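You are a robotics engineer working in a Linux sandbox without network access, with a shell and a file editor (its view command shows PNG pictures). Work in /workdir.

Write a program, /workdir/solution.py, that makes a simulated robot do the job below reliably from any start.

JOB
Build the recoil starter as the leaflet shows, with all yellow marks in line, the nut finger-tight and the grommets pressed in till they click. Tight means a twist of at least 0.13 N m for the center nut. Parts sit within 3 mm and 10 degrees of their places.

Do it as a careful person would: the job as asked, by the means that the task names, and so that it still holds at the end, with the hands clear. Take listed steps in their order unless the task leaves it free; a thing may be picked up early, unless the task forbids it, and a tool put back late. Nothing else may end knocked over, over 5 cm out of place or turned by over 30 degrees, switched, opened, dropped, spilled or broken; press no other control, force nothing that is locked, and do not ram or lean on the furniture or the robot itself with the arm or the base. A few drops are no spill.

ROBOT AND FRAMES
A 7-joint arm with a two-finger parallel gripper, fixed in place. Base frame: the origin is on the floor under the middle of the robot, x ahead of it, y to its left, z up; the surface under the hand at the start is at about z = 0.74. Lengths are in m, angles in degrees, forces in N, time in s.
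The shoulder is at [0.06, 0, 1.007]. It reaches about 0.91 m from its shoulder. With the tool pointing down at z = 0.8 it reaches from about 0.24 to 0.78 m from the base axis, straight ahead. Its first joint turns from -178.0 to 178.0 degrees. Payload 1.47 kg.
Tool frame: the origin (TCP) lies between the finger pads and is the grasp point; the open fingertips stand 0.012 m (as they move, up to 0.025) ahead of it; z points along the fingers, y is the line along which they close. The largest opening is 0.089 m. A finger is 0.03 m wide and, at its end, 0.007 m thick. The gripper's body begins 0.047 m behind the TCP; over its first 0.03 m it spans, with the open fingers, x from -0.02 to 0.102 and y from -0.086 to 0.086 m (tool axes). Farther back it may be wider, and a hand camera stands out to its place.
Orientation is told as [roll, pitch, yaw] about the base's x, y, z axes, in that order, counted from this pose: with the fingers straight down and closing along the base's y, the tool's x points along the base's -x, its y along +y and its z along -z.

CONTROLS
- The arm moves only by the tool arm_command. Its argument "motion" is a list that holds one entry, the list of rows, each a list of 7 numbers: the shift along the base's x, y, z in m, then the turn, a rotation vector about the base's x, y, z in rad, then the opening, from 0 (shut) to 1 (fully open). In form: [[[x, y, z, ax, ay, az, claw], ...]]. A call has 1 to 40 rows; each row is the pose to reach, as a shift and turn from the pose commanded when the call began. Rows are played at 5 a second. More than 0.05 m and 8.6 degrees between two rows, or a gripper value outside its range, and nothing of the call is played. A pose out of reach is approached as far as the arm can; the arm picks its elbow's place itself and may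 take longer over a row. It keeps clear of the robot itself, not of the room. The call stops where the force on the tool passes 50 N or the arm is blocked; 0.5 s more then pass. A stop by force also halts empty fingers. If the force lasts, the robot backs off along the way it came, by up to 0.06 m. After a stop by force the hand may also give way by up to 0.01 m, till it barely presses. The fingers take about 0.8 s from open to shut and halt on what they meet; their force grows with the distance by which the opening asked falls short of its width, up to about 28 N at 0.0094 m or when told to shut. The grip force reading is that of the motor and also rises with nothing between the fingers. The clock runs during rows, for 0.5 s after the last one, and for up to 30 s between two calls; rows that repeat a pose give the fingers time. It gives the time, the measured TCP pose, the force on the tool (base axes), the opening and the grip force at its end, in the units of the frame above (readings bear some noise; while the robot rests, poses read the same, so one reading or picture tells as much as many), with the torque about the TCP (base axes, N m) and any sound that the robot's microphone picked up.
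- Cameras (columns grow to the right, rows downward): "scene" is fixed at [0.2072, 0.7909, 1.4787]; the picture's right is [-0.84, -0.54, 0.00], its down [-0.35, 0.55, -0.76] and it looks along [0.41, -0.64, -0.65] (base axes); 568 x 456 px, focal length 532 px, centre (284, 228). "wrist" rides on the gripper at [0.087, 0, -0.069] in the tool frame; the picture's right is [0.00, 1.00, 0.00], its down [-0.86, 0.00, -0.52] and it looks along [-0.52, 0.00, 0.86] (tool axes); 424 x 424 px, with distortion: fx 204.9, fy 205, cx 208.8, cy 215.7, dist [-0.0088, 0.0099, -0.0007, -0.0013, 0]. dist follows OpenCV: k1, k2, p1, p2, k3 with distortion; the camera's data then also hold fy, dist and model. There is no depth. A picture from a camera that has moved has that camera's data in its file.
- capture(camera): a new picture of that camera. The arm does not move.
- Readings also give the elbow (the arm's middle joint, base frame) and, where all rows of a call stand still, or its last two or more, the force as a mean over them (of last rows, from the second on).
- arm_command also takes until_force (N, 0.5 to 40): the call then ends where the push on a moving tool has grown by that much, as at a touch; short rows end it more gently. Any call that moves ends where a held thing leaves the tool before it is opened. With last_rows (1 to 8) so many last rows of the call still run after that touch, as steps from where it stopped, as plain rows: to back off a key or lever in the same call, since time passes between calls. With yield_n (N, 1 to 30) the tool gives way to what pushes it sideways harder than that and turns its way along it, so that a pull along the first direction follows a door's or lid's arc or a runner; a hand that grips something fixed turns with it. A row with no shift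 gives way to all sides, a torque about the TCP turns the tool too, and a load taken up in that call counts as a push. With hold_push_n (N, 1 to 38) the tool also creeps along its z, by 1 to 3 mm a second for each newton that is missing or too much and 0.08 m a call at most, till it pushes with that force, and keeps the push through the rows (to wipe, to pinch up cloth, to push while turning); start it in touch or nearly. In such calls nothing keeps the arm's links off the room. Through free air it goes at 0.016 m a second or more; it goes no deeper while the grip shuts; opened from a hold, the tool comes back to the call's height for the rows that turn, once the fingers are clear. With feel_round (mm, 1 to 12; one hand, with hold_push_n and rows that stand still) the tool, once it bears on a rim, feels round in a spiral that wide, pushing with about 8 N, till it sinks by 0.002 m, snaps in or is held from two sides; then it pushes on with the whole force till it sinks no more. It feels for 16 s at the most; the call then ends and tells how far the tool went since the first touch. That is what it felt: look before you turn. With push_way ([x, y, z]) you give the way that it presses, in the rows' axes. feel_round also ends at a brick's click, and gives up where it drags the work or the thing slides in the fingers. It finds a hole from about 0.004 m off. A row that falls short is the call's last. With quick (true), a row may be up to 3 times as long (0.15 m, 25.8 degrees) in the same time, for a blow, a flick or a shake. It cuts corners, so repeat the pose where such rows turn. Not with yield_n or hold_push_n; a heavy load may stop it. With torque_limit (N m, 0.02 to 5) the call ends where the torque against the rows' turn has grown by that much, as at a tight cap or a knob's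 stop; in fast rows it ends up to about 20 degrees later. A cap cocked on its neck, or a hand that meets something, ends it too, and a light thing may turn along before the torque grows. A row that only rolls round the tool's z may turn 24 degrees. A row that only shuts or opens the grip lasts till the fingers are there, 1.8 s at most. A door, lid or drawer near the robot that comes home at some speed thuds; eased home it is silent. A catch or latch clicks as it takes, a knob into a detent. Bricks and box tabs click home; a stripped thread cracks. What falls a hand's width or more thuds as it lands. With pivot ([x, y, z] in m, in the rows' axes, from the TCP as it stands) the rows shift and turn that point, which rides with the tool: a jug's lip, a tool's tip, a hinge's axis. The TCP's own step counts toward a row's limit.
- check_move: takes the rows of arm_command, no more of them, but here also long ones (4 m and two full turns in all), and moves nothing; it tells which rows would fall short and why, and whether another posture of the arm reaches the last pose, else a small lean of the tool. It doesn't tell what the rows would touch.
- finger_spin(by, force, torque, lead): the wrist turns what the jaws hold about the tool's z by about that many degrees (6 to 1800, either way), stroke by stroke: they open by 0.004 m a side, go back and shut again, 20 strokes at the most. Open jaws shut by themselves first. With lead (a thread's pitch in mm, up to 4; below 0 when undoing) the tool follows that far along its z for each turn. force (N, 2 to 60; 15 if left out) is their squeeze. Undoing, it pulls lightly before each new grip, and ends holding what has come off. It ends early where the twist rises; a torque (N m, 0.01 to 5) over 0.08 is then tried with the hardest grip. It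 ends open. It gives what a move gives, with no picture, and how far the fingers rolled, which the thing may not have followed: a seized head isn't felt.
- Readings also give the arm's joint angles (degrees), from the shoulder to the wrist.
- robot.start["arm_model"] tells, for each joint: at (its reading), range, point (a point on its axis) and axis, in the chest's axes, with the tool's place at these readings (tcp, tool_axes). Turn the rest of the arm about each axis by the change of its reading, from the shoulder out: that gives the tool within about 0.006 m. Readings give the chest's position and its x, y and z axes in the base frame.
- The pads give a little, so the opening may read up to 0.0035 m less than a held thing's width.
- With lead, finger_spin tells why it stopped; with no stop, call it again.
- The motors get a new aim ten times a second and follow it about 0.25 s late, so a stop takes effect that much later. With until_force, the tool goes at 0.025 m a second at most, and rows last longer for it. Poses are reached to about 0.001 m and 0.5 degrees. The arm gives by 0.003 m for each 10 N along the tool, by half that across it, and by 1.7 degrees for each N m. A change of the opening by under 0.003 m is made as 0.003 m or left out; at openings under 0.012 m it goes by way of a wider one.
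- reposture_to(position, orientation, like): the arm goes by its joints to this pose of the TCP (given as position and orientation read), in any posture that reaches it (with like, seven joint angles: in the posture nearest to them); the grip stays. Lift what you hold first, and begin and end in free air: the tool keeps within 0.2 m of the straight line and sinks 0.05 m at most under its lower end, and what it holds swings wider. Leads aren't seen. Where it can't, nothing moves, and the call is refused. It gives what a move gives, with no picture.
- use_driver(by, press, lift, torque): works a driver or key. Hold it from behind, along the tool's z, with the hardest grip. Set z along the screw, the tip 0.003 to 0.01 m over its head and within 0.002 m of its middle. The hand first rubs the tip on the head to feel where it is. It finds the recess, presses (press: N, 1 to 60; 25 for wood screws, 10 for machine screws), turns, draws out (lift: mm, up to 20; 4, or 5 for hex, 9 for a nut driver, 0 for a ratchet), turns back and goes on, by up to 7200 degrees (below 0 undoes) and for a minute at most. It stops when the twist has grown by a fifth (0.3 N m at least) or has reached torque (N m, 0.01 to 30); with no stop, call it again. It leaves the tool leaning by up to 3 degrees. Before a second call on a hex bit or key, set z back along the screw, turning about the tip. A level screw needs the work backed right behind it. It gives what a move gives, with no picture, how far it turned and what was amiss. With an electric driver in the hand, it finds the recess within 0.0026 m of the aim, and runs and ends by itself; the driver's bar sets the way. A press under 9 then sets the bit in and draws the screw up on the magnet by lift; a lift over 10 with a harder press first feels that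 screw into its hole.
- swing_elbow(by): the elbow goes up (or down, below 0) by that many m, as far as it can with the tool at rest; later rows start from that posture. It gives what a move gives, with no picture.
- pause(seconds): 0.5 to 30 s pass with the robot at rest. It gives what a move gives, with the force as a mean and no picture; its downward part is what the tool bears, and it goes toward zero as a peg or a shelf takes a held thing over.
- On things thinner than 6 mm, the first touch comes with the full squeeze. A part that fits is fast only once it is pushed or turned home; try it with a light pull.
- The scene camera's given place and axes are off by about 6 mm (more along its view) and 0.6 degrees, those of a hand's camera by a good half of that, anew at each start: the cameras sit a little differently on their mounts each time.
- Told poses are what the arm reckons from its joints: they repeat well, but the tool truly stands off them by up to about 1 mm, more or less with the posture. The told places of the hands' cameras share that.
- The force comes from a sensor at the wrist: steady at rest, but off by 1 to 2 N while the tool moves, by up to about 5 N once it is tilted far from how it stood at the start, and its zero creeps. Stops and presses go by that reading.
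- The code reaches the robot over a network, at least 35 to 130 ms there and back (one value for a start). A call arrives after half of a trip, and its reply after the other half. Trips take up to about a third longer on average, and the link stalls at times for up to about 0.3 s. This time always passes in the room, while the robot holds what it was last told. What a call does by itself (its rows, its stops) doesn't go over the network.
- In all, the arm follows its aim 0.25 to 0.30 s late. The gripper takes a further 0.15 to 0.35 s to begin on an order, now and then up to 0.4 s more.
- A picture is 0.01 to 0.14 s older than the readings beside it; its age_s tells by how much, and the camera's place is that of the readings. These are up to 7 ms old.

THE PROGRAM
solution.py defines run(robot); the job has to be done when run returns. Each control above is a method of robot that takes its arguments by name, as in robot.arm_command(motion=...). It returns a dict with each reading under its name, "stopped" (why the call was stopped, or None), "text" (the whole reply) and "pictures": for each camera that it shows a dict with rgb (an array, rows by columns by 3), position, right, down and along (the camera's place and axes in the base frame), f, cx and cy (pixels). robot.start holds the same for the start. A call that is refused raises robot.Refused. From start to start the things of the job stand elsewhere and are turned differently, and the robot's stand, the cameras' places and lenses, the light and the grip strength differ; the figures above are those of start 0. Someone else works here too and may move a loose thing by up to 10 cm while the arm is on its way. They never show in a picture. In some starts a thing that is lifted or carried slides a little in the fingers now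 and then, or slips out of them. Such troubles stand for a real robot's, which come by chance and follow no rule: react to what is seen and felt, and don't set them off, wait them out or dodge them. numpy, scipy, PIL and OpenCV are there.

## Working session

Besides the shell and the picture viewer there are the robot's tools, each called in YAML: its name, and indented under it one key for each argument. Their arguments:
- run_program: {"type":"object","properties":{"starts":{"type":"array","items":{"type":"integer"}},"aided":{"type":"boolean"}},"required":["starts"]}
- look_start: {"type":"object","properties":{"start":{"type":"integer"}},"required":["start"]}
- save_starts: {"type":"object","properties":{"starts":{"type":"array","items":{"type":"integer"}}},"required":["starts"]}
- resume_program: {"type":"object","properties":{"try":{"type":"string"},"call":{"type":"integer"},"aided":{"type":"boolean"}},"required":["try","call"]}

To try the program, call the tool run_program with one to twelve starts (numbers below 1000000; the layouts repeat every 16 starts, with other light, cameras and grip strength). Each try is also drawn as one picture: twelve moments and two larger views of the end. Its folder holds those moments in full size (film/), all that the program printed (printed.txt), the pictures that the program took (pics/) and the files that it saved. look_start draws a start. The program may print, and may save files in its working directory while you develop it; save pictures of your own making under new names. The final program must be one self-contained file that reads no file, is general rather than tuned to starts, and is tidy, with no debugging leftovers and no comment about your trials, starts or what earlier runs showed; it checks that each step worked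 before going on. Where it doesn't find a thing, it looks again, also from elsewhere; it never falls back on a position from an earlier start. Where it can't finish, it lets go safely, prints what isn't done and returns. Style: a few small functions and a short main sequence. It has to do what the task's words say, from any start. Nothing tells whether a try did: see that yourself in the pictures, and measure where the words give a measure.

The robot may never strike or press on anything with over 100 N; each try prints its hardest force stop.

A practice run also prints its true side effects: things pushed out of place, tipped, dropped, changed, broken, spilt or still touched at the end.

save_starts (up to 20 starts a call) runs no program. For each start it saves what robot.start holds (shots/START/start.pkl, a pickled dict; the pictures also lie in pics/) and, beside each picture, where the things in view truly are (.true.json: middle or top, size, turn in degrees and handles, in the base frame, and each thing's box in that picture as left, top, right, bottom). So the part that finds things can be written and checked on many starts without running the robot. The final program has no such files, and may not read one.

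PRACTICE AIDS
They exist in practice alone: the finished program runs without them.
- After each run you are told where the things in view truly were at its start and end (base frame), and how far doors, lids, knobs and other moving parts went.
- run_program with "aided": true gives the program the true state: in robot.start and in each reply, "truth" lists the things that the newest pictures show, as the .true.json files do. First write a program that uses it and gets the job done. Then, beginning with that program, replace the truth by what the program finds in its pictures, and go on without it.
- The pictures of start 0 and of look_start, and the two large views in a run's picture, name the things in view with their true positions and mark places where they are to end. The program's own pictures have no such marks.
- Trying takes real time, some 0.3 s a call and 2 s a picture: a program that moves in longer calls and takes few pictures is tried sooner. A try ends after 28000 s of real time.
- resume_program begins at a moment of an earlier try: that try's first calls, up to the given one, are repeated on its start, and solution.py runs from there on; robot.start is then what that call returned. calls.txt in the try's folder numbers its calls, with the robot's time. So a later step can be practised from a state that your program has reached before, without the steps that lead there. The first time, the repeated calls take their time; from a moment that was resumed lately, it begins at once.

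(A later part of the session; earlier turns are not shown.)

```bash
cd /workdir; cat dev/p6_*.py dev/log.py dev/rec.py dev/drop.py
```

```text
# ---------------------------------------------------------------- taking a part

PLAY = 5 * MM       # room between each open finger and the part
HOVER = 0.03
CORNER = 11 * MM    # from the middle of a fingertip to where its corner holds


@dataclass
class Seat:
    part: Part
    place: np.ndarray           # where the part belongs
    entry: float                # height over that at which it meets its post, pin or hole
    slack: float = 4.5 * MM     # height from which it may be let go
    carrier: "Seat" = None      # the seat of the turning part that this seat is on
    seen: np.ndarray = None     # where the part was last seen

    @property
    def pose(self):
        """Where the seat is now."""
        return self.carrier.seen @ np.linalg.inv(self.carrier.place) @ self.place if self.carrier else self.place


@dataclass
class Site:
    """What is known of the surroundings of a part that is to be gripped."""
    obstacles: np.ndarray
    failed: list                # grips that did not take
    above: View = None

    def failures(self, pose):
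        return sum(gap(pose, grip) < 0.025 for grip in self.failed)

    def crowding(self, part, grip, coloured=0.0):
        """How much the picture shows where the fingertips would go."""
        points = np.array([(x * MM, side * (part.width / 2 + y * MM), reach_of_tips(part.width))
                           for x in range(-16, 17) for y in range(3, 14) for side in (1, -1)])
        return np.sqrt(np.mean(self.above.clutter(apply(grip, points), coloured) ** 2))

    def overlap(self, part, grip):
        """How deep the open fingers would stand in an obstacle."""
        x, y, z = apply(np.linalg.inv(grip), self.obstacles).T
        aside, behind = abs(y) - part.width / 2, reach_of_tips(part.width) - z
        outside = PLAY + np.interp(behind, [0, 0.03, 0.045], [0.008, 0.012, 0.045])
        return max(0, np.min([0.016 - abs(x), aside, outside - aside, behind / 2], axis=0).max())

    def cost(self, part, grip, shift):
        """What speaks against a grip: obstacles, failures of its like, a hold by the corners and a turned wrist."""
        repeats = sum((grip[:3, 1] @ other[:3, 1]) ** 4 / (1 + (gap(grip, other) / 0.012) ** 2) for other in self.failed)
        twist = abs(wrap(yaw_of(grip) - bearing(grip[:3, 3])))
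        return 25 * self.overlap(part, grip) + 0.06 * repeats + abs(shift) / 2 + 0.00004 * twist


def grip_pose(part, pose, yaw, tilt, shift):
    """The tool's pose at the part, with the fingers shifted along their width."""
    axes, lean = pointing(yaw, tilt), np.radians(tilt)
    tips = pose[:3, 3] + turn("z", yaw) @ [shift * np.cos(lean), 0, part.tips + 15 * MM * abs(np.sin(lean))]
    return frame(tips - reach_of_tips(part.width) * axes[:, 2], axes)


def grips(part, pose):
    """The yaws and shifts with which the part can be held. One that leans is taken from its low side."""
    shifts = (0, -10 * MM, 10 * MM) if part is WASHER else (0,)
    if tilt_of(pose) > LEANING:
        downhill = np.degrees(np.arctan2(pose[1, 2], pose[0, 2]))
        return [(downhill, shifts[-1]), (downhill + 180, -shifts[-1])]
    if part.period and part is not PULLEY:
        return [(yaw_of(pose) + yaw, 0) for yaw in range(0, 360, 60 if part is NUT else 180)]
    return [(bearing(pose[:3, 3]) + yaw, shift) for yaw in range(-90, 91, 10) for shift in shifts]


def in_reach(grip):
    return reachable(grip) and reachable(raised(grip, 0.1))


def seated_tool(held, seat):
    """The tool's pose that puts the held part in its seat, or None if the arm can't do that."""
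    side = bearing(seat.pose[:3, 3])
    poses = turned(seat.pose, [0] if seat.part.period == 360 else range(0, 360, 5))
    tools = [tool for tool in poses @ np.linalg.inv(held) if reachable(tool) and reachable(raised(tool, 0.07))]
    return min(tools, key=lambda tool: abs(wrap(yaw_of(tool) - side)), default=None)


def plan_grip(seat, site):
    """The best grip that reaches both the part and its seat. A washer that is off its bar takes leaning fingers."""
    part, pose, plans = seat.part, seat.seen, []
    lying = part is WASHER and site.failures(pose) and tilt_of(pose) < LEANING
    for yaw, shift in grips(part, pose):
        for tilt in range(14 if lying else 0, 46):
            tool = grip_pose(part, pose, yaw, tilt, 13 * MM if lying else shift or min(1, tilt / 12) * CORNER)
            if in_reach(tool):
                if site.overlap(part, tool) < 3 * MM and seated_tool(np.linalg.inv(tool) @ pose, seat) is not None:
                    cost = site.crowding(part, grip_pose(part, pose, yaw, 0, shift)) + site.cost(part, tool, shift)
                    plans.append((cost + 0.002 * tilt, tool))
                break
    if not plans:
        site.failed += [pose] * 2
        raise Trouble(f"the {part.name} can't be gripped as it lies")
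    return min(plans, key=lambda plan: plan[0])[1]


def holds(hand, part):
    return -part.leeway < hand.width - part.width < part.leeway - MM


def hover(hand, part, grip):
    hand.claw = min(1, (part.width + 2 * PLAY) / WIDEST)
    hand.travel(raised(grip, max(HOVER, CLEAR - grip[2, 3])), CLEAR)
    hand.feel(raised(grip, HOVER))


def grasp(hand, part, grip, site):
    """Go down to the grip and shut the fingers; a grip that does not take is added to the failed ones."""
    site.failed.append(grip)
    hand.go(raised(grip, max(HOVER - 5 * MM, hand.aim[2, 3] - grip[2, 3])), step=0.01)
    if not hand.feel(grip):
        if hand.pose[2, 3] - grip[2, 3] > max(2.5 * MM, 2 * MM - part.tips):
            raise Trouble(f"something is in the way of the fingers at the {part.name}")
        if part is WASHER and tilt_of(grip) < 170:
            hand.press(8)
    hand.open_to(part.width - 12 * MM)
    log('  grip', ps(grip), f'w {hand.width} of {part.width:.4f}', ms(step_between(grip, hand.pose)))
    if not holds(hand, part):
        raise Trouble(f"the {part.name} was missed")
    site.failed.pop()


def pick(hand, seat, site):
    """Grip the part that was seen from above. Gives its pose in the tool's frame."""
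    part, views = seat.part, [site.above]
    grip = raised(plan_grip(seat, site), max(0, TABLE - seat.seen[2, 3]))
    for _ in range(2):
        hover(hand, part, grip)
        views.append(hand.look())
        seat.seen = triangulate(part, seat.seen, views)
        grip = plan_grip(seat, site)
        if abs(wrap(yaw_of(grip) - yaw_of(hand.pose))) < 25 and tilt_of(seat.seen) < LEANING:
            break
    grasp(hand, part, grip, site)
    held = np.linalg.inv(hand.look().tool) @ seat.seen
    held[1, 3] = 0
    return held


def release(hand, part):
    hand.open_to(part.width + 2 * PLAY - 2 * MM)
    hand.move(raised(hand.aim, HOVER), step=0.01)


# ---------------------------------------------------------------- righting a part that has fallen

LEANS = (-35, 63)   # the tilts of the tool at which the camera and the wrist still clear the table
HOLDS = [(0, 0), (0, -CORNER)] + [(tilt, np.copysign(CORNER, tilt)) for tilt in (-35, -20, -10, 0, 10, 20, 30, 45, 58)]


def lump_at(part, pose, yaw):
    """The part as the fingers meet it at this yaw, the place that their tips have to reach at the least,
    and how askew they touch it."""
    points, closing = apply(pose, part.body[:, 0]), turn("z", yaw)[:, 1]
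    handle = points[part.body[:, 0, 2] > part.tips - MM]
    across = handle @ closing
    touches = [handle[abs(across - end) < 0.7 * MM] for end in (across.min(), across.max())]
    left, right = (touch.mean(axis=0) for touch in touches)
    place = (left + right) / 2
    tips = max(points[:, 2].min() + 1.5 * MM, min(left[2], right[2]) - 7 * MM)
    place[2] = min(touch[:, 2].max() for touch in touches) - 4.5 * MM
    lump = replace(part, width=np.ptp(across), tips=tips - place[2], leeway=min(8 * MM, 0.4 * np.ptp(across)))
    return lump, level(place), angle_between(right - left, closing)


def set_down_pose(part, held, width, spot):
    """The tool's pose that sets the held part on the spot as upright as can be, and how far it falls from there."""
    tilt = 20 + wrap(np.degrees(np.arctan2(held[0, 2], -held[2, 2])) - 20)
    tool = frame([0, 0, 0], pointing(bearing(spot), np.clip(tilt, *LEANS)))
    foot = apply(tool @ held, part.body[:, 0])[:, 2].min()
    lowest = min(foot, *apply(tool, np.array([(x, 0, reach_of_tips(width)) for x in (-0.015, 0.015)]))[:, 2])
    return frame(spot - apply(tool @ held, part.middle) * [1, 1, 0] - lowest * UP) @ tool, foot - lowest


def plan_righting(part, pose, site, spot):
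    """The best grip for a part in any attitude, and the part as the fingers meet it."""
    in_the_open, side, plans = gap(pose, level(spot)) < 0.06, bearing(pose[:3, 3]), []
    far_lean = np.interp(gap(pose, level(SHOULDER)), [0.64, 0.74], [0, 30])
    approach = -pose[:3, 2] if LEANING < tilt_of(pose) < 35 else pointing(side, far_lean)[:, 2]
    for yaw in range(0, 360, 5):
        lump, place, askew = lump_at(part, pose, yaw)
        for tilt, shift in HOLDS:
            grip = grip_pose(lump, place, yaw, tilt, shift)
            if in_reach(grip) and (tilt > LEANS[0] or in_the_open and abs(wrap(yaw - side)) < 45):
                held = np.linalg.inv(grip) @ pose
                tool, fall = set_down_pose(part, held, lump.width, spot)
                cost = (site.crowding(lump, grip, 0.1) + site.cost(lump, grip, shift) + (lump.width > 0.07)
                        + 0.003 * max(0, askew - 8) + 2 * fall
                        + tilt_of(tool @ held) * (0.004 if in_the_open else 0.0006)
                        + angle_between(grip[:3, 2], approach) * (0.0002 if in_the_open else 0.002))
                plans.append((cost, grip, lump))
    if not plans:
        raise Trouble(f"the {part.name} lies out of reach")
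    return min(plans, key=lambda plan: plan[0])[1:]


def right(hand, part, pose, site, spot):
    """Bring a part to the spot and turn it toward upright. Gives the pose in which it was let go."""
    grip, lump = plan_righting(part, pose, site, spot)
    log('  right', ps(grip), round(lump.width * 1000), round(lump.tips * 1000, 1))
    try:
        hover(hand, lump, grip)
        grasp(hand, lump, grip, site)
        held = np.linalg.inv(hand.pose) @ pose
        tool, _ = set_down_pose(part, held, lump.width, spot)
        log('  right ->', ps(tool), 'part', ps(tool @ held))
        hand.go(raised(hand.aim, 0.015), step=0.005)
        hand.travel(raised(tool, 0.025), HIGH - 0.02 if gap(grip, tool) > 0.08 else CLEAR - 0.03, step=0.025)
        hand.feel(raised(tool, -5 * MM), force=3)
        log('  right at', ms(step_between(tool, hand.pose)), hand.width, np.round(hand.reply['joint angles']).astype(int).tolist(), (hand.reply['stopped'] or '')[17:50])
        return hand.pose @ held
    finally:
        release(hand, lump)


def recover(hand, bench, seat, site, before):
    """Look for a part after a mishap, and right it if it lies badly. Gives its pose and a picture, or None."""
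    part, spot = seat.part, None
    found = bench.find_stray(part, seat.seen, before)
    for _ in range(6):
        if found is None:
            return None
        seat.seen, site.above = found
        stuck = site.failures(seat.seen) >= (4 if part is WASHER else 2)
        if tilt_of(seat.seen) < (30 if part.two_sided else 10) and not stuck:
            return level(seat.seen[:3, 3], yaw_of(seat.seen)), site.above
        spot = bench.free_spot() if spot is None else spot
        seat.seen = right(hand, part, seat.seen, site, spot)
        found = bench.find_stray(part, seat.seen, before)
    raise Trouble(f"the {part.name} could not be turned upright")


# ---------------------------------------------------------------- fitting a part

def regard(hand, part, held):
    """The part's pose in the tool's frame, measured anew in case it has slid down or turned in the fingers."""
    view = hand.look()
    pose = view.tool @ held
    guess = match(part.shape, turned(pose, range(-8, 9, 2) if part.period else [0]), np.outer(np.arange(-10, 5), UP * MM), view)
    slid, share = fit(part.shape, guess, [view], (2, 5) if part.period else (2,))
    free, best = fit(part.shape, slid, [view], FLAT)
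    log('  hand', hand.width, ms(step_between(pose, slid)), round(share, 2), ms(step_between(slid, free)), round(best, 2))
    if not holds(hand, part) or share < 0.15:
        raise Trouble(f"the {part.name} does not sit right in the fingers")
    return np.linalg.inv(view.tool) @ slid


def height_over(hand, held, seat):
    return (hand.pose @ held)[2, 3] - seat.pose[2, 3]


def carry(hand, held, seat):
    """Lift the part and bring it over its seat."""
    hand.go(raised(hand.aim, 0.015), step=0.005)
    tool = seated_tool(held, seat)
    if tool is None:
        raise Trouble(f"the {seat.part.name} can't be brought to its seat as it is held")
    hand.travel(raised(tool, seat.entry + 0.012), tool[2, 3] - seat.pose[2, 3] + CLEAR - 0.022, step=0.025)


def lower(hand, held, seat):
    """Let the part down into its seat, feeling for it where it catches. Gives its pose in the tool's frame."""
    part = seat.part
    for twist in [0] if seat.carrier else [0, 3, -3]:
        held = regard(hand, part, held)
        yaw = yaw_of(seat.pose) + twist if part.period == 360 else yaw_of(hand.pose @ held)
        tool = level(seat.pose[:3, 3], yaw) @ np.linalg.inv(held)
        hand.go(raised(tool, seat.entry + 5 * MM), step=0.01)
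        hand.feel(raised(tool, -4 * MM))
        log('  down', ms(step_between(tool, hand.pose)), hand.width, hand.reply['ft_force'], hand.reply.get('heard'))
        for _ in range(2):
            if height_over(hand, held, seat) > seat.slack - MM:
                hand.press(8, feel_round=4)
                log('  felt', ms(step_between(tool, hand.pose)), hand.width, hand.reply.get('heard'), hand.reply['stopped'][17:60] if hand.reply['stopped'] else None)
        if part is GROMMET and height_over(hand, held, seat) < seat.slack and not hand.latched:
            hand.feel(raised(hand.aim, -0.018), force=32, step=MM)
            log('  press', ms(step_between(tool, hand.pose)), hand.width, hand.reply.get('heard'), hand.reply['ft_force'], (hand.reply['stopped'] or '')[:50])
        if not holds(hand, part):
            raise Trouble(f"the {part.name} left the fingers")
        if height_over(hand, held, seat) < seat.slack and (hand.latched or part is not GROMMET):
            return held
        hand.go(raised(hand.aim, seat.entry + 8 * MM - height_over(hand, held, seat)), step=0.005)
    raise Trouble(f"the {part.name} does not go into its seat")


def align(hand, held, seat):
    """With the pawl on its pin, turn the pulley back in line with the marks."""
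    pose = hand.pose @ held
    if gap(pose, seat.place) > 1.5 * MM:
        hand.feel(raised(seat.place, pose[2, 3] - seat.place[2, 3]) @ np.linalg.inv(held))
        log('  align', ms(step_between(seat.place, hand.pose @ held)), hand.reply['stopped'])


def tighten(hand, held, seat):
    """Spin the nut down till it is tight, with the tool's axis on that of the stud."""
    nut = hand.pose @ held
    if np.linalg.norm(held[:2, 3]) > 2 * MM or tilt_of(hand.pose) < 178:
        hand.open_to(NUT.width + 2 * PLAY)
        hand.go(grip_pose(NUT, nut, yaw_of(hand.pose), 0, 0), step=0.005)
        held = np.linalg.inv(hand.pose) @ nut
    for _ in range(7):
        reply = hand.note(hand.robot.finger_spin(by=1800, force=15, torque=0.2, lead=1.25))
        log('  spin', round(1000 * height_over(hand, held, seat), 1), reply.get('fingers rolled'), reply['stopped'], reply.get('heard'))
        if reply["stopped"]:
            break
    if "torque asked" not in str(reply["stopped"]) or height_over(hand, held, seat) > 4 * MM:
        raise Trouble("the center nut did not come tight")


def review(hand, seat):
    """A picture of the seat from above, which also tells how the pulley has turned if the seat is on it."""
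    hand.claw = 1.0
    hand.travel(raised(overhead(seat.pose[:3, 3] * [1, 1, 0] + (TABLE + 0.025) * UP), 0.01), CLEAR)
    view = hand.look()
    if seat.carrier:
        pose = match(PULLEY.shape, turned(seat.carrier.seen, range(-30, 31)), square(MM), view)
        seat.carrier.seen, share = fit(PULLEY.shape, pose, [view], FLAT)
        log('  pulley', ms(step_between(seat.carrier.place, seat.carrier.seen)), round(share, 2))
    return view


def in_place(seat):
    """Whether the part was last seen in its seat. The lugs beside the cassette's tab blur how that is turned."""
    error, play = step_between(seat.pose, seat.seen), {CASSETTE: 15, PULLEY: 7, PAWL: 7}.get(seat.part, 180)
    return np.linalg.norm(error[:3]) < 3.5 * MM and np.degrees(abs(error[5])) <= play


def check(hand, seat):
    """Make sure from two sides that the part sits in its seat."""
    part, aslant, above = seat.part, hand.look(), review(hand, seat)
    pose = best_turn(part.shape, part.period, seat.pose, square(0.002), [above])
    seat.seen, share = fit(part.shape, pose, [above, aslant], UPRIGHT)
    log('  check', ms(step_between(seat.pose, seat.seen)), round(share, 2))
    if share < 0.35 or not in_place(seat):
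        raise Trouble(f"the {part.name} is not in its seat")


def put_back(hand, part, source):
    """Set a held part down where it was taken."""
    height = max(source[2, 3] + 0.09, CLEAR)
    hand.move(raised(hand.aim, max(0, height - hand.aim[2, 3])), raised(source, height - source[2, 3]), step=0.025)
    hand.feel(source)


def build_in(hand, seat, site):
    """Take the part and fit it. The hand ends empty whatever happens."""
    part = seat.part
    try:
        held = pick(hand, seat, site)
        source = hand.aim
        try:
            if part is not NUT or gap(seat.seen, seat.pose) > 3 * MM:
                carry(hand, held, seat)
                held = lower(hand, held, seat)
        except Trouble:
            log('!! lost', ps(hand.pose), hand.width, hand.reply.get('heard'))
            hand.open_to(part.width - 12 * MM)
            if holds(hand, part):
                put_back(hand, part, source)
            raise
        seat.seen = seat.pose
        if seat.carrier:
            align(hand, held, seat)
        if part is NUT:
            tighten(hand, held, seat)
    finally:
        release(hand, part)
    if part is GROMMET and not hand.latched:
        raise Trouble(f"the {part.name} sprang out again")
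    if part is not NUT:
        check(hand, seat)


def install(hand, bench, seat):
    """Find a part and build it in, starting afresh after each mishap."""
    part, site, before = seat.part, Site(bench.obstacles(), []), bench.survey()
    hand.latched = False
    for again in range(10):
        log('==', part.name, hand.reply['time_s'], np.round(hand.reply['joint angles']).astype(int).tolist())
        try:
            if again and seat.carrier:
                review(hand, seat)
            seat.seen, site.above = again and recover(hand, bench, seat, site, before) or bench.find(part, seat.seen)
            if part is NUT or not in_place(seat) or part is GROMMET and not hand.latched:
                build_in(hand, seat, site)
            bench.built.append(seat)
            return
        except Trouble as trouble:
            log('!!', trouble, ps(hand.pose), hand.width, hand.reply.get('heard'))
            print(f"{part.name}: {trouble}")
    raise Trouble(f"the {part.name} could not be fitted")


# ---------------------------------------------------------------- the job

def seats(housing):
    """The seats of all parts, in the leaflet's order."""
    def on_post(part, height, slack=4.5 * MM):
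        return Seat(part, raised(housing, height), STUD_TOP - height, slack)

    pulley = on_post(PULLEY, 12.3 * MM)
    pawls = [Seat(PAWL, pin @ level([PIN_RADIUS, 0, 0], 90), 9 * MM, carrier=pulley)
             for pin in turned(raised(pulley.place, 13 * MM), PIN_ANGLES)]
    grommets = [Seat(GROMMET, ear @ level([EAR_RADIUS, 0, 0]), 8 * MM)
                for ear in turned(raised(housing, RIM - 7.5 * MM), EAR_ANGLES)]
    return [on_post(CASSETTE, 0), pulley, *pawls, on_post(SPRING, 36.5 * MM), on_post(RETAINER, 39.3 * MM),
            on_post(WASHER, 49.2 * MM, 9.5 * MM), on_post(NUT, 51 * MM, 10 * MM), *grommets]


def run(robot):
    hand = Hand(robot)
    try:
        bench = Bench(hand)
        for seat in seats(bench.housing):
            install(hand, bench, seat)
        print("The recoil starter is built.")
    except (Trouble, robot.Refused) as trouble:
        print(f"Not done: {trouble}.")
    hand.move(raised(hand.aim, max(0, HIGH - hand.aim[2, 3])))
def ps(T): return f'[{T[0,3]*1000:.1f} {T[1,3]*1000:.1f} {T[2,3]*1000:.1f} y{yaw_of(T):.1f} t{tilt_of(T):.1f}]'
def ms(s): return '(' + ' '.join(f'{x:.1f}' for x in np.r_[s[:3]*1000, np.degrees(s[3:])]) + ')'
_LOG = []
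def log(*a):
    _LOG.append(f"{len(_REC.log) - 1 if '_REC' in globals() else ''} " + ' '.join(map(str, a)))
    if '_REC' not in globals(): print(_LOG[-1])


import pickle as _pickle, traceback as _tb
class _Rec:
    def __init__(s, robot):
        s._r = robot; s.start = robot.start; s.Refused = robot.Refused; s.log = [('start', {}, dict(robot.start))]
    def __getattr__(s, name):
        def call(**kw):
            rep = getattr(s._r, name)(**kw); keep = dict(rep)
            if name == 'capture':
                keep['pictures'] = {c: {**{k: v for k, v in p.items() if k != 'rgb'}, 'png': cv2.imencode('.png', p['rgb'])[1]} for c, p in rep['pictures'].items()}
            else: keep.pop('pictures', None)
            s.log.append((name, kw, keep)); return rep
        return call
_run = run
_init = Hand.__init__
def _hinit(s, robot):
    _init(s, robot); globals()['_HAND'] = s
Hand.__init__ = _hinit
def run(robot):
    r = _Rec(robot); globals()['_REC'] = r
    try: _run(r)
    except Exception: log('CRASH', _tb.format_exc()); raise
    finally:
        r.log[0][1]['mount'] = _HAND.mount
        _pickle.dump(r.log, open('log.pkl', 'wb')); open('notes.txt', 'w').write('\n'.join(_LOG) + '\n')


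# ---- practice hook: let parts fall during the carry
import random as _random
_D = dict(armed=False, done=set(), rng=None, n=0)
_play, _carry, _install, _examine = Hand.play, carry, install, examine
def _truth(reply):
    T = reply.get('truth') or []
    return T['things'] if isinstance(T, dict) else T
def _dplay(s, poses, **o):
    if _D['armed'] and len(poses) > 7:
        _D['armed'] = False
        k = _D['rng'].randint(3, len(poses) - 2); claw = s.claw; wide = (s.width + 0.012) / WIDEST
        poses = (poses + [poses[-1]] * 3)[:k + 3][:40]
        rows = [[*map(float, step_between(s.aim, p)), claw if i < k - 2 else wide] for i, p in enumerate(poses)]
        s.note(s.robot.arm_command(motion=[rows]))
        _play(s, [s.aim] * 3)
        s.reply['stopped'] = 'hook'
        return False
    return _play(s, poses, **o)
Hand.play = _dplay
def carry(hand, held, seat):
    if id(seat) not in _D['done'] and _D['n'] in _D['which']:
        _D['done'].add(id(seat)); _D['armed'] = True
    _carry(hand, held, seat)
_survey = Bench.survey
def _dsurvey(s, again=0):
    views = _survey(s, again)
    T = {str(t['centre']) + f"t{t['tilt']}" for n, k, r in _REC.log[-9:] if n == 'capture' for t in _truth(r) if t['name'] == _D['part'].name}
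    if not again and _D.get('started'): log('  TRUE', *sorted(T))
    _D['started'] = True
    return views
Bench.survey = _dsurvey
def install(hand, bench, seat):
    if _D['rng'] is None:
        _D['rng'] = _random.Random(int(hand.robot.start['pictures']['scene']['rgb'].sum()))
        _D['which'] = WHICH(_D['rng'])
    _D['n'] += 1; _D['part'] = seat.part; _D['started'] = False
    _install(hand, bench, seat)
WHICH = lambda r: [1, 2, 7, r.choice([10, 11]), 12]
```

run_program:
  starts: [103,104,105,106,107,108,109,110]
  aided: false

```text
start 103: the program ran to its end; ended at 1577 s after 553 calls; force stops 0; side effects: none; picture: runs/020_start103/film.png
truly, at the start (base frame, m): spring cassette middle [0.751, 0.039, 0.75], turned -77.0 degrees; rope pulley middle [0.692, 0.415, 0.752], turned -64.0 degrees; starter pawl middle [0.568, 0.059, 0.745], turned -101.0 degrees; starter pawl middle [0.624, 0.004, 0.745], turned -91.0 degrees; starter pawl middle [0.591, -0.097, 0.745], turned -88.0 degrees; friction spring middle [0.555, 0.5, 0.752], turned -90.0 degrees; pawl retainer middle [0.785, -0.111, 0.745], turned -94.0 degrees; copper washer middle [0.555, 0.445, 0.757], turned -90.0 degrees; center nut middle [0.551, 0.409, 0.754], turned -94.0 degrees; mounting grommet middle [0.535, 0.005, 0.755], turned -90.0 degrees; mounting grommet middle [0.535, -0.045, 0.755], turned -90.0 degrees; mounting grommet middle [0.535, -0.095, 0.755], turned -90.0 degrees
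truly, at the end (base frame, m): rope pulley middle [0.64, 0.2, 0.775], turned -89.0 degrees; starter pawl middle [0.652, 0.244, 0.782], turned 61.0 degrees; starter pawl middle [0.597, 0.188, 0.782], turned -179.0 degrees; starter pawl middle [0.673, 0.168, 0.782], turned -59.0 degrees; pawl retainer middle [0.641, 0.2, 0.795], turned -46.0 degrees; copper washer middle [0.64, 0.2, 0.801], turned -47.0 degrees; center nut middle [0.64, 0.2, 0.808], turned 151.0 degrees; mounting grommet middle [0.594, 0.12, 0.777], turned -92.0 degrees; mounting grommet middle [0.594, 0.279, 0.777], turned -53.0 degrees; mounting grommet middle [0.732, 0.2, 0.777], turned -59.0 degrees; leaflet middle [0.939, 0.22, 0.873], turned -90.0 degrees
starter pawl: the arm stopped in row 8: the held thing left the tool; the commanded pose is now the measured one
The recoil starter is built.

start 104: the program ran to its end; ended at 734 s after 353 calls; force stops 0; side effects: none; picture: runs/020_start104/film.png
truly, at the start (base frame, m): spring cassette middle [0.735, 0.049, 0.75], turned -82.0 degrees; rope pulley middle [0.681, 0.435, 0.752], turned -104.0 degrees; starter pawl middle [0.63, 0.038, 0.745], turned -113.0 degrees; starter pawl middle [0.597, -0.047, 0.745], turned -95.0 degrees; starter pawl middle [0.676, -0.112, 0.745], turned -61.0 degrees; friction spring middle [0.555, 0.5, 0.752], turned -90.0 degrees; pawl retainer middle [0.78, -0.062, 0.745], turned -123.0 degrees; copper washer middle [0.554, 0.447, 0.757], turned -88.0 degrees; center nut middle [0.558, 0.407, 0.754], turned -96.0 degrees; mounting grommet middle [0.535, 0.005, 0.755], turned -90.0 degrees; mounting grommet middle [0.535, -0.045, 0.755], turned -90.0 degrees; mounting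 grommet middle [0.535, -0.095, 0.755], turned -90.0 degrees
truly, at the end (base frame, m): rope pulley middle [0.641, 0.2, 0.775], turned -90.0 degrees; starter pawl middle [0.653, 0.244, 0.782], turned 60.0 degrees; starter pawl middle [0.597, 0.189, 0.782], turned 180.0 degrees; starter pawl middle [0.672, 0.168, 0.782], turned -61.0 degrees; pawl retainer middle [0.641, 0.199, 0.795], turned -88.0 degrees; copper washer middle [0.64, 0.2, 0.801], turned -72.0 degrees; center nut middle [0.64, 0.2, 0.808], turned 153.0 degrees; mounting grommet middle [0.732, 0.2, 0.777], turned -85.0 degrees; mounting grommet middle [0.594, 0.12, 0.777], turned -72.0 degrees; mounting grommet middle [0.594, 0.279, 0.777], turned -50.0 degrees; leaflet middle [0.914, 0.25, 0.873], turned -87.0 degrees
The recoil starter is built.

start 105: the program ran to its end; ended at 717 s after 352 calls; force stops 0; side effects: none; picture: runs/020_start105/film.png
truly, at the start (base frame, m): spring cassette middle [0.731, -0.004, 0.75], turned -104.0 degrees; rope pulley middle [0.73, 0.436, 0.752], turned -122.0 degrees; starter pawl middle [0.504, 0.107, 0.745], turned -65.0 degrees; starter pawl middle [0.617, -0.059, 0.745], turned -92.0 degrees; starter pawl middle [0.648, -0.139, 0.745], turned -110.0 degrees; friction spring middle [0.555, 0.5, 0.752], turned -90.0 degrees; pawl retainer middle [0.792, -0.124, 0.745], turned -105.0 degrees; copper washer middle [0.554, 0.448, 0.757], turned -88.0 degrees; center nut middle [0.557, 0.408, 0.754], turned -88.0 degrees; mounting grommet middle [0.535, 0.005, 0.755], turned -90.0 degrees; mounting grommet middle [0.535, -0.045, 0.755], turned -90.0 degrees; mounting grommet middle [0.535, -0.095, 0.755], turned -90.0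 degrees
truly, at the end (base frame, m): rope pulley middle [0.64, 0.2, 0.775], turned -89.0 degrees; starter pawl middle [0.652, 0.243, 0.782], turned 62.0 degrees; starter pawl middle [0.597, 0.187, 0.782], turned -179.0 degrees; starter pawl middle [0.672, 0.168, 0.782], turned -60.0 degrees; pawl retainer middle [0.641, 0.2, 0.795], turned -67.0 degrees; copper washer middle [0.64, 0.199, 0.801], turned -52.0 degrees; center nut middle [0.64, 0.2, 0.808], turned 155.0 degrees; mounting grommet middle [0.594, 0.279, 0.777], turned -75.0 degrees; mounting grommet middle [0.594, 0.12, 0.777], turned -68.0 degrees; mounting grommet middle [0.732, 0.2, 0.777], turned -60.0 degrees; leaflet middle [0.974, 0.213, 0.873], turned -86.0 degrees
The recoil starter is built.

start 106: the program ran to its end; ended at 2292 s after 748 calls; force stops 0; side effects: none; picture: runs/020_start106/film.png
truly, at the start (base frame, m): spring cassette middle [0.72, 0.022, 0.75], turned -87.0 degrees; rope pulley middle [0.787, 0.414, 0.752], turned -113.0 degrees; starter pawl middle [0.618, 0.06, 0.745], turned -93.0 degrees; starter pawl middle [0.621, -0.007, 0.745], turned -110.0 degrees; starter pawl middle [0.608, -0.14, 0.745], turned -92.0 degrees; friction spring middle [0.555, 0.5, 0.752], turned -90.0 degrees; pawl retainer middle [0.74, -0.092, 0.745], turned -93.0 degrees; copper washer middle [0.557, 0.445, 0.757], turned -90.0 degrees; center nut middle [0.552, 0.404, 0.754], turned -95.0 degrees; mounting grommet middle [0.535, 0.005, 0.755], turned -90.0 degrees; mounting grommet middle [0.535, -0.045, 0.755], turned -90.0 degrees; mounting grommet middle [0.535, -0.095, 0.755], turned -90.0 degrees
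truly, at the end (base frame, m): rope pulley middle [0.641, 0.2, 0.775], turned -91.0 degrees; starter pawl middle [0.672, 0.167, 0.782], turned -60.0 degrees; starter pawl middle [0.597, 0.189, 0.782], turned -179.0 degrees; starter pawl middle [0.654, 0.244, 0.782], turned 58.0 degrees; pawl retainer middle [0.641, 0.2, 0.795], turned -58.0 degrees; copper washer middle [0.64, 0.2, 0.801], turned -61.0 degrees; center nut middle [0.64, 0.2, 0.808], turned 154.0 degrees; mounting grommet middle [0.594, 0.12, 0.777], turned -90.0 degrees; mounting grommet middle [0.594, 0.279, 0.777], turned -54.0 degrees; mounting grommet middle [0.732, 0.2, 0.777], turned -64.0 degrees; leaflet middle [0.913, 0.094, 0.873], turned -87.0 degrees
starter pawl: the arm stopped in row 13: the held thing left the tool; the commanded pose is now the measured one
starter pawl: something is in the way of the fingers at the starter pawl
starter pawl: something is in the way of the fingers at the starter pawl
starter pawl: the arm stopped in row 1: the held thing left the tool; the commanded pose is now the measured one
starter pawl: something is in the way of the fingers at the starter pawl
starter pawl: something is in the way of the fingers at the starter pawl
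starter pawl: the arm stopped in row 15: the held thing left the tool; the commanded pose is now the measured one
The recoil starter is built.

start 107: the program ran to its end; ended at 734 s after 350 calls; force stops 0; side effects: none; picture: runs/020_start107/film.png
truly, at the start (base frame, m): spring cassette middle [0.714, 0.032, 0.75], turned -89.0 degrees; rope pulley middle [0.679, 0.415, 0.752], turned -97.0 degrees; starter pawl middle [0.59, 0.05, 0.745], turned -107.0 degrees; starter pawl middle [0.618, -0.021, 0.745], turned -70.0 degrees; starter pawl middle [0.603, -0.098, 0.745], turned -63.0 degrees; friction spring middle [0.555, 0.5, 0.752], turned -90.0 degrees; pawl retainer middle [0.718, -0.075, 0.745], turned -74.0 degrees; copper washer middle [0.555, 0.445, 0.757], turned -90.0 degrees; center nut middle [0.555, 0.39, 0.754], turned -90.0 degrees; mounting grommet middle [0.535, 0.005, 0.755], turned -90.0 degrees; mounting grommet middle [0.535, -0.045, 0.755], turned -90.0 degrees; mounting grommet middle [0.535, -0.095, 0.755], turned -90.0 degrees
truly, at the end (base frame, m): rope pulley middle [0.64, 0.2, 0.775], turned -88.0 degrees; starter pawl middle [0.651, 0.245, 0.782], turned 60.0 degrees; starter pawl middle [0.673, 0.169, 0.782], turned -60.0 degrees; starter pawl middle [0.596, 0.188, 0.782], turned -180.0 degrees; pawl retainer middle [0.641, 0.2, 0.795], turned 19.0 degrees; copper washer middle [0.641, 0.2, 0.801], turned -75.0 degrees; center nut middle [0.64, 0.2, 0.808], turned 155.0 degrees; mounting grommet middle [0.732, 0.2, 0.777], turned -87.0 degrees; mounting grommet middle [0.594, 0.28, 0.777], turned -53.0 degrees; mounting grommet middle [0.594, 0.12, 0.777], turned -63.0 degrees; leaflet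 middle [0.917, 0.107, 0.873], turned -82.0 degrees
The recoil starter is built.

start 108: the program ran to its end; ended at 838 s after 394 calls; force stops 0; side effects: none; picture: runs/020_start108/film.png
truly, at the start (base frame, m): spring cassette middle [0.738, -0.004, 0.75], turned -107.0 degrees; rope pulley middle [0.768, 0.408, 0.752], turned -78.0 degrees; starter pawl middle [0.658, 0.024, 0.745], turned -111.0 degrees; starter pawl middle [0.643, -0.03, 0.745], turned -94.0 degrees; starter pawl middle [0.647, -0.141, 0.745], turned -75.0 degrees; friction spring middle [0.555, 0.5, 0.752], turned -90.0 degrees; pawl retainer middle [0.734, -0.13, 0.745], turned -101.0 degrees; copper washer middle [0.555, 0.445, 0.757], turned -90.0 degrees; center nut middle [0.556, 0.406, 0.754], turned -86.0 degrees; mounting grommet middle [0.535, 0.005, 0.755], turned -90.0 degrees; mounting grommet middle [0.535, -0.045, 0.755], turned -90.0 degrees; mounting grommet middle [0.535, -0.095, 0.755], turned -90.0 degrees
truly, at the end (base frame, m): rope pulley middle [0.641, 0.2, 0.775], turned -91.0 degrees; starter pawl middle [0.672, 0.167, 0.782], turned -61.0 degrees; starter pawl middle [0.597, 0.19, 0.782], turned 179.0 degrees; starter pawl middle [0.654, 0.243, 0.782], turned 61.0 degrees; pawl retainer middle [0.64, 0.199, 0.795], turned -72.0 degrees; copper washer middle [0.64, 0.2, 0.801], turned -57.0 degrees; center nut middle [0.64, 0.2, 0.808], turned 151.0 degrees; mounting grommet middle [0.594, 0.279, 0.777], turned -71.0 degrees; mounting grommet middle [0.732, 0.2, 0.777], turned -62.0 degrees; mounting grommet middle [0.594, 0.12, 0.777], turned -64.0 degrees; leaflet middle [0.938, 0.082, 0.873], turned -79.0 degrees
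mounting grommet: the arm fell short of its goal
The recoil starter is built.

start 109: the program ran to its end; ended at 1456 s after 535 calls; force stops 0; side effects: none; picture: runs/020_start109/film.png
truly, at the start (base frame, m): spring cassette middle [0.717, 0.013, 0.75], turned -57.0 degrees; rope pulley middle [0.703, 0.439, 0.752], turned -73.0 degrees; starter pawl middle [0.594, 0.061, 0.745], turned -89.0 degrees; starter pawl middle [0.631, -0.029, 0.745], turned -117.0 degrees; starter pawl middle [0.595, -0.143, 0.745], turned -74.0 degrees; friction spring middle [0.555, 0.5, 0.752], turned -90.0 degrees; pawl retainer middle [0.725, -0.099, 0.745], turned -78.0 degrees; copper washer middle [0.559, 0.443, 0.757], turned -94.0 degrees; center nut middle [0.555, 0.39, 0.754], turned -90.0 degrees; mounting grommet middle [0.535, 0.005, 0.755], turned -90.0 degrees; mounting grommet middle [0.535, -0.045, 0.755], turned -90.0 degrees; mounting grommet middle [0.535, -0.095, 0.755], turned -90.0 degrees
truly, at the end (base frame, m): rope pulley middle [0.641, 0.2, 0.775], turned -90.0 degrees; starter pawl middle [0.673, 0.167, 0.782], turned -61.0 degrees; starter pawl middle [0.597, 0.189, 0.782], turned -179.0 degrees; starter pawl middle [0.653, 0.243, 0.782], turned 60.0 degrees; pawl retainer middle [0.641, 0.2, 0.795], turned 0.0 degrees; copper washer middle [0.64, 0.2, 0.801], turned -45.0 degrees; center nut middle [0.64, 0.2, 0.808], turned -83.0 degrees; mounting grommet middle [0.594, 0.279, 0.777], turned -77.0 degrees; mounting grommet middle [0.594, 0.12, 0.777], turned -68.0 degrees; mounting grommet middle [0.732, 0.2, 0.777], turned -60.0 degrees; leaflet middle [0.909, 0.101, 0.873], turned -88.0 degrees
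starter pawl: the arm stopped in row 18: the held thing left the tool; the commanded pose is now the measured one
The recoil starter is built.

start 110: the program ran to its end; ended at 746 s after 350 calls; force stops 0; side effects: none; picture: runs/020_start110/film.png
truly, at the start (base frame, m): spring cassette middle [0.721, 0.026, 0.75], turned -82.0 degrees; rope pulley middle [0.707, 0.409, 0.752], turned -64.0 degrees; starter pawl middle [0.611, -0.008, 0.745], turned -70.0 degrees; starter pawl middle [0.563, 0.064, 0.745], turned -105.0 degrees; starter pawl middle [0.595, -0.116, 0.745], turned -108.0 degrees; friction spring middle [0.555, 0.5, 0.752], turned -90.0 degrees; pawl retainer middle [0.727, -0.091, 0.745], turned -127.0 degrees; copper washer middle [0.553, 0.447, 0.757], turned -97.0 degrees; center nut middle [0.555, 0.39, 0.754], turned -90.0 degrees; mounting grommet middle [0.535, 0.005, 0.755], turned -90.0 degrees; mounting grommet middle [0.535, -0.045, 0.755], turned -90.0 degrees; mounting grommet middle [0.535, -0.095, 0.755], turned -90.0 degrees
truly, at the end (base frame, m): rope pulley middle [0.641, 0.2, 0.775], turned -88.0 degrees; starter pawl middle [0.597, 0.187, 0.782], turned -178.0 degrees; starter pawl middle [0.651, 0.244, 0.782], turned 62.0 degrees; starter pawl middle [0.673, 0.168, 0.782], turned -59.0 degrees; pawl retainer middle [0.64, 0.199, 0.795], turned -124.0 degrees; copper washer middle [0.641, 0.2, 0.801], turned -71.0 degrees; center nut middle [0.64, 0.2, 0.808], turned -85.0 degrees; mounting grommet middle [0.732, 0.2, 0.777], turned -84.0 degrees; mounting grommet middle [0.594, 0.12, 0.777], turned -67.0 degrees; mounting grommet middle [0.594, 0.279, 0.777], turned -49.0 degrees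; leaflet middle [0.952, 0.274, 0.873], turned -83.0 degrees
The recoil starter is built.
```

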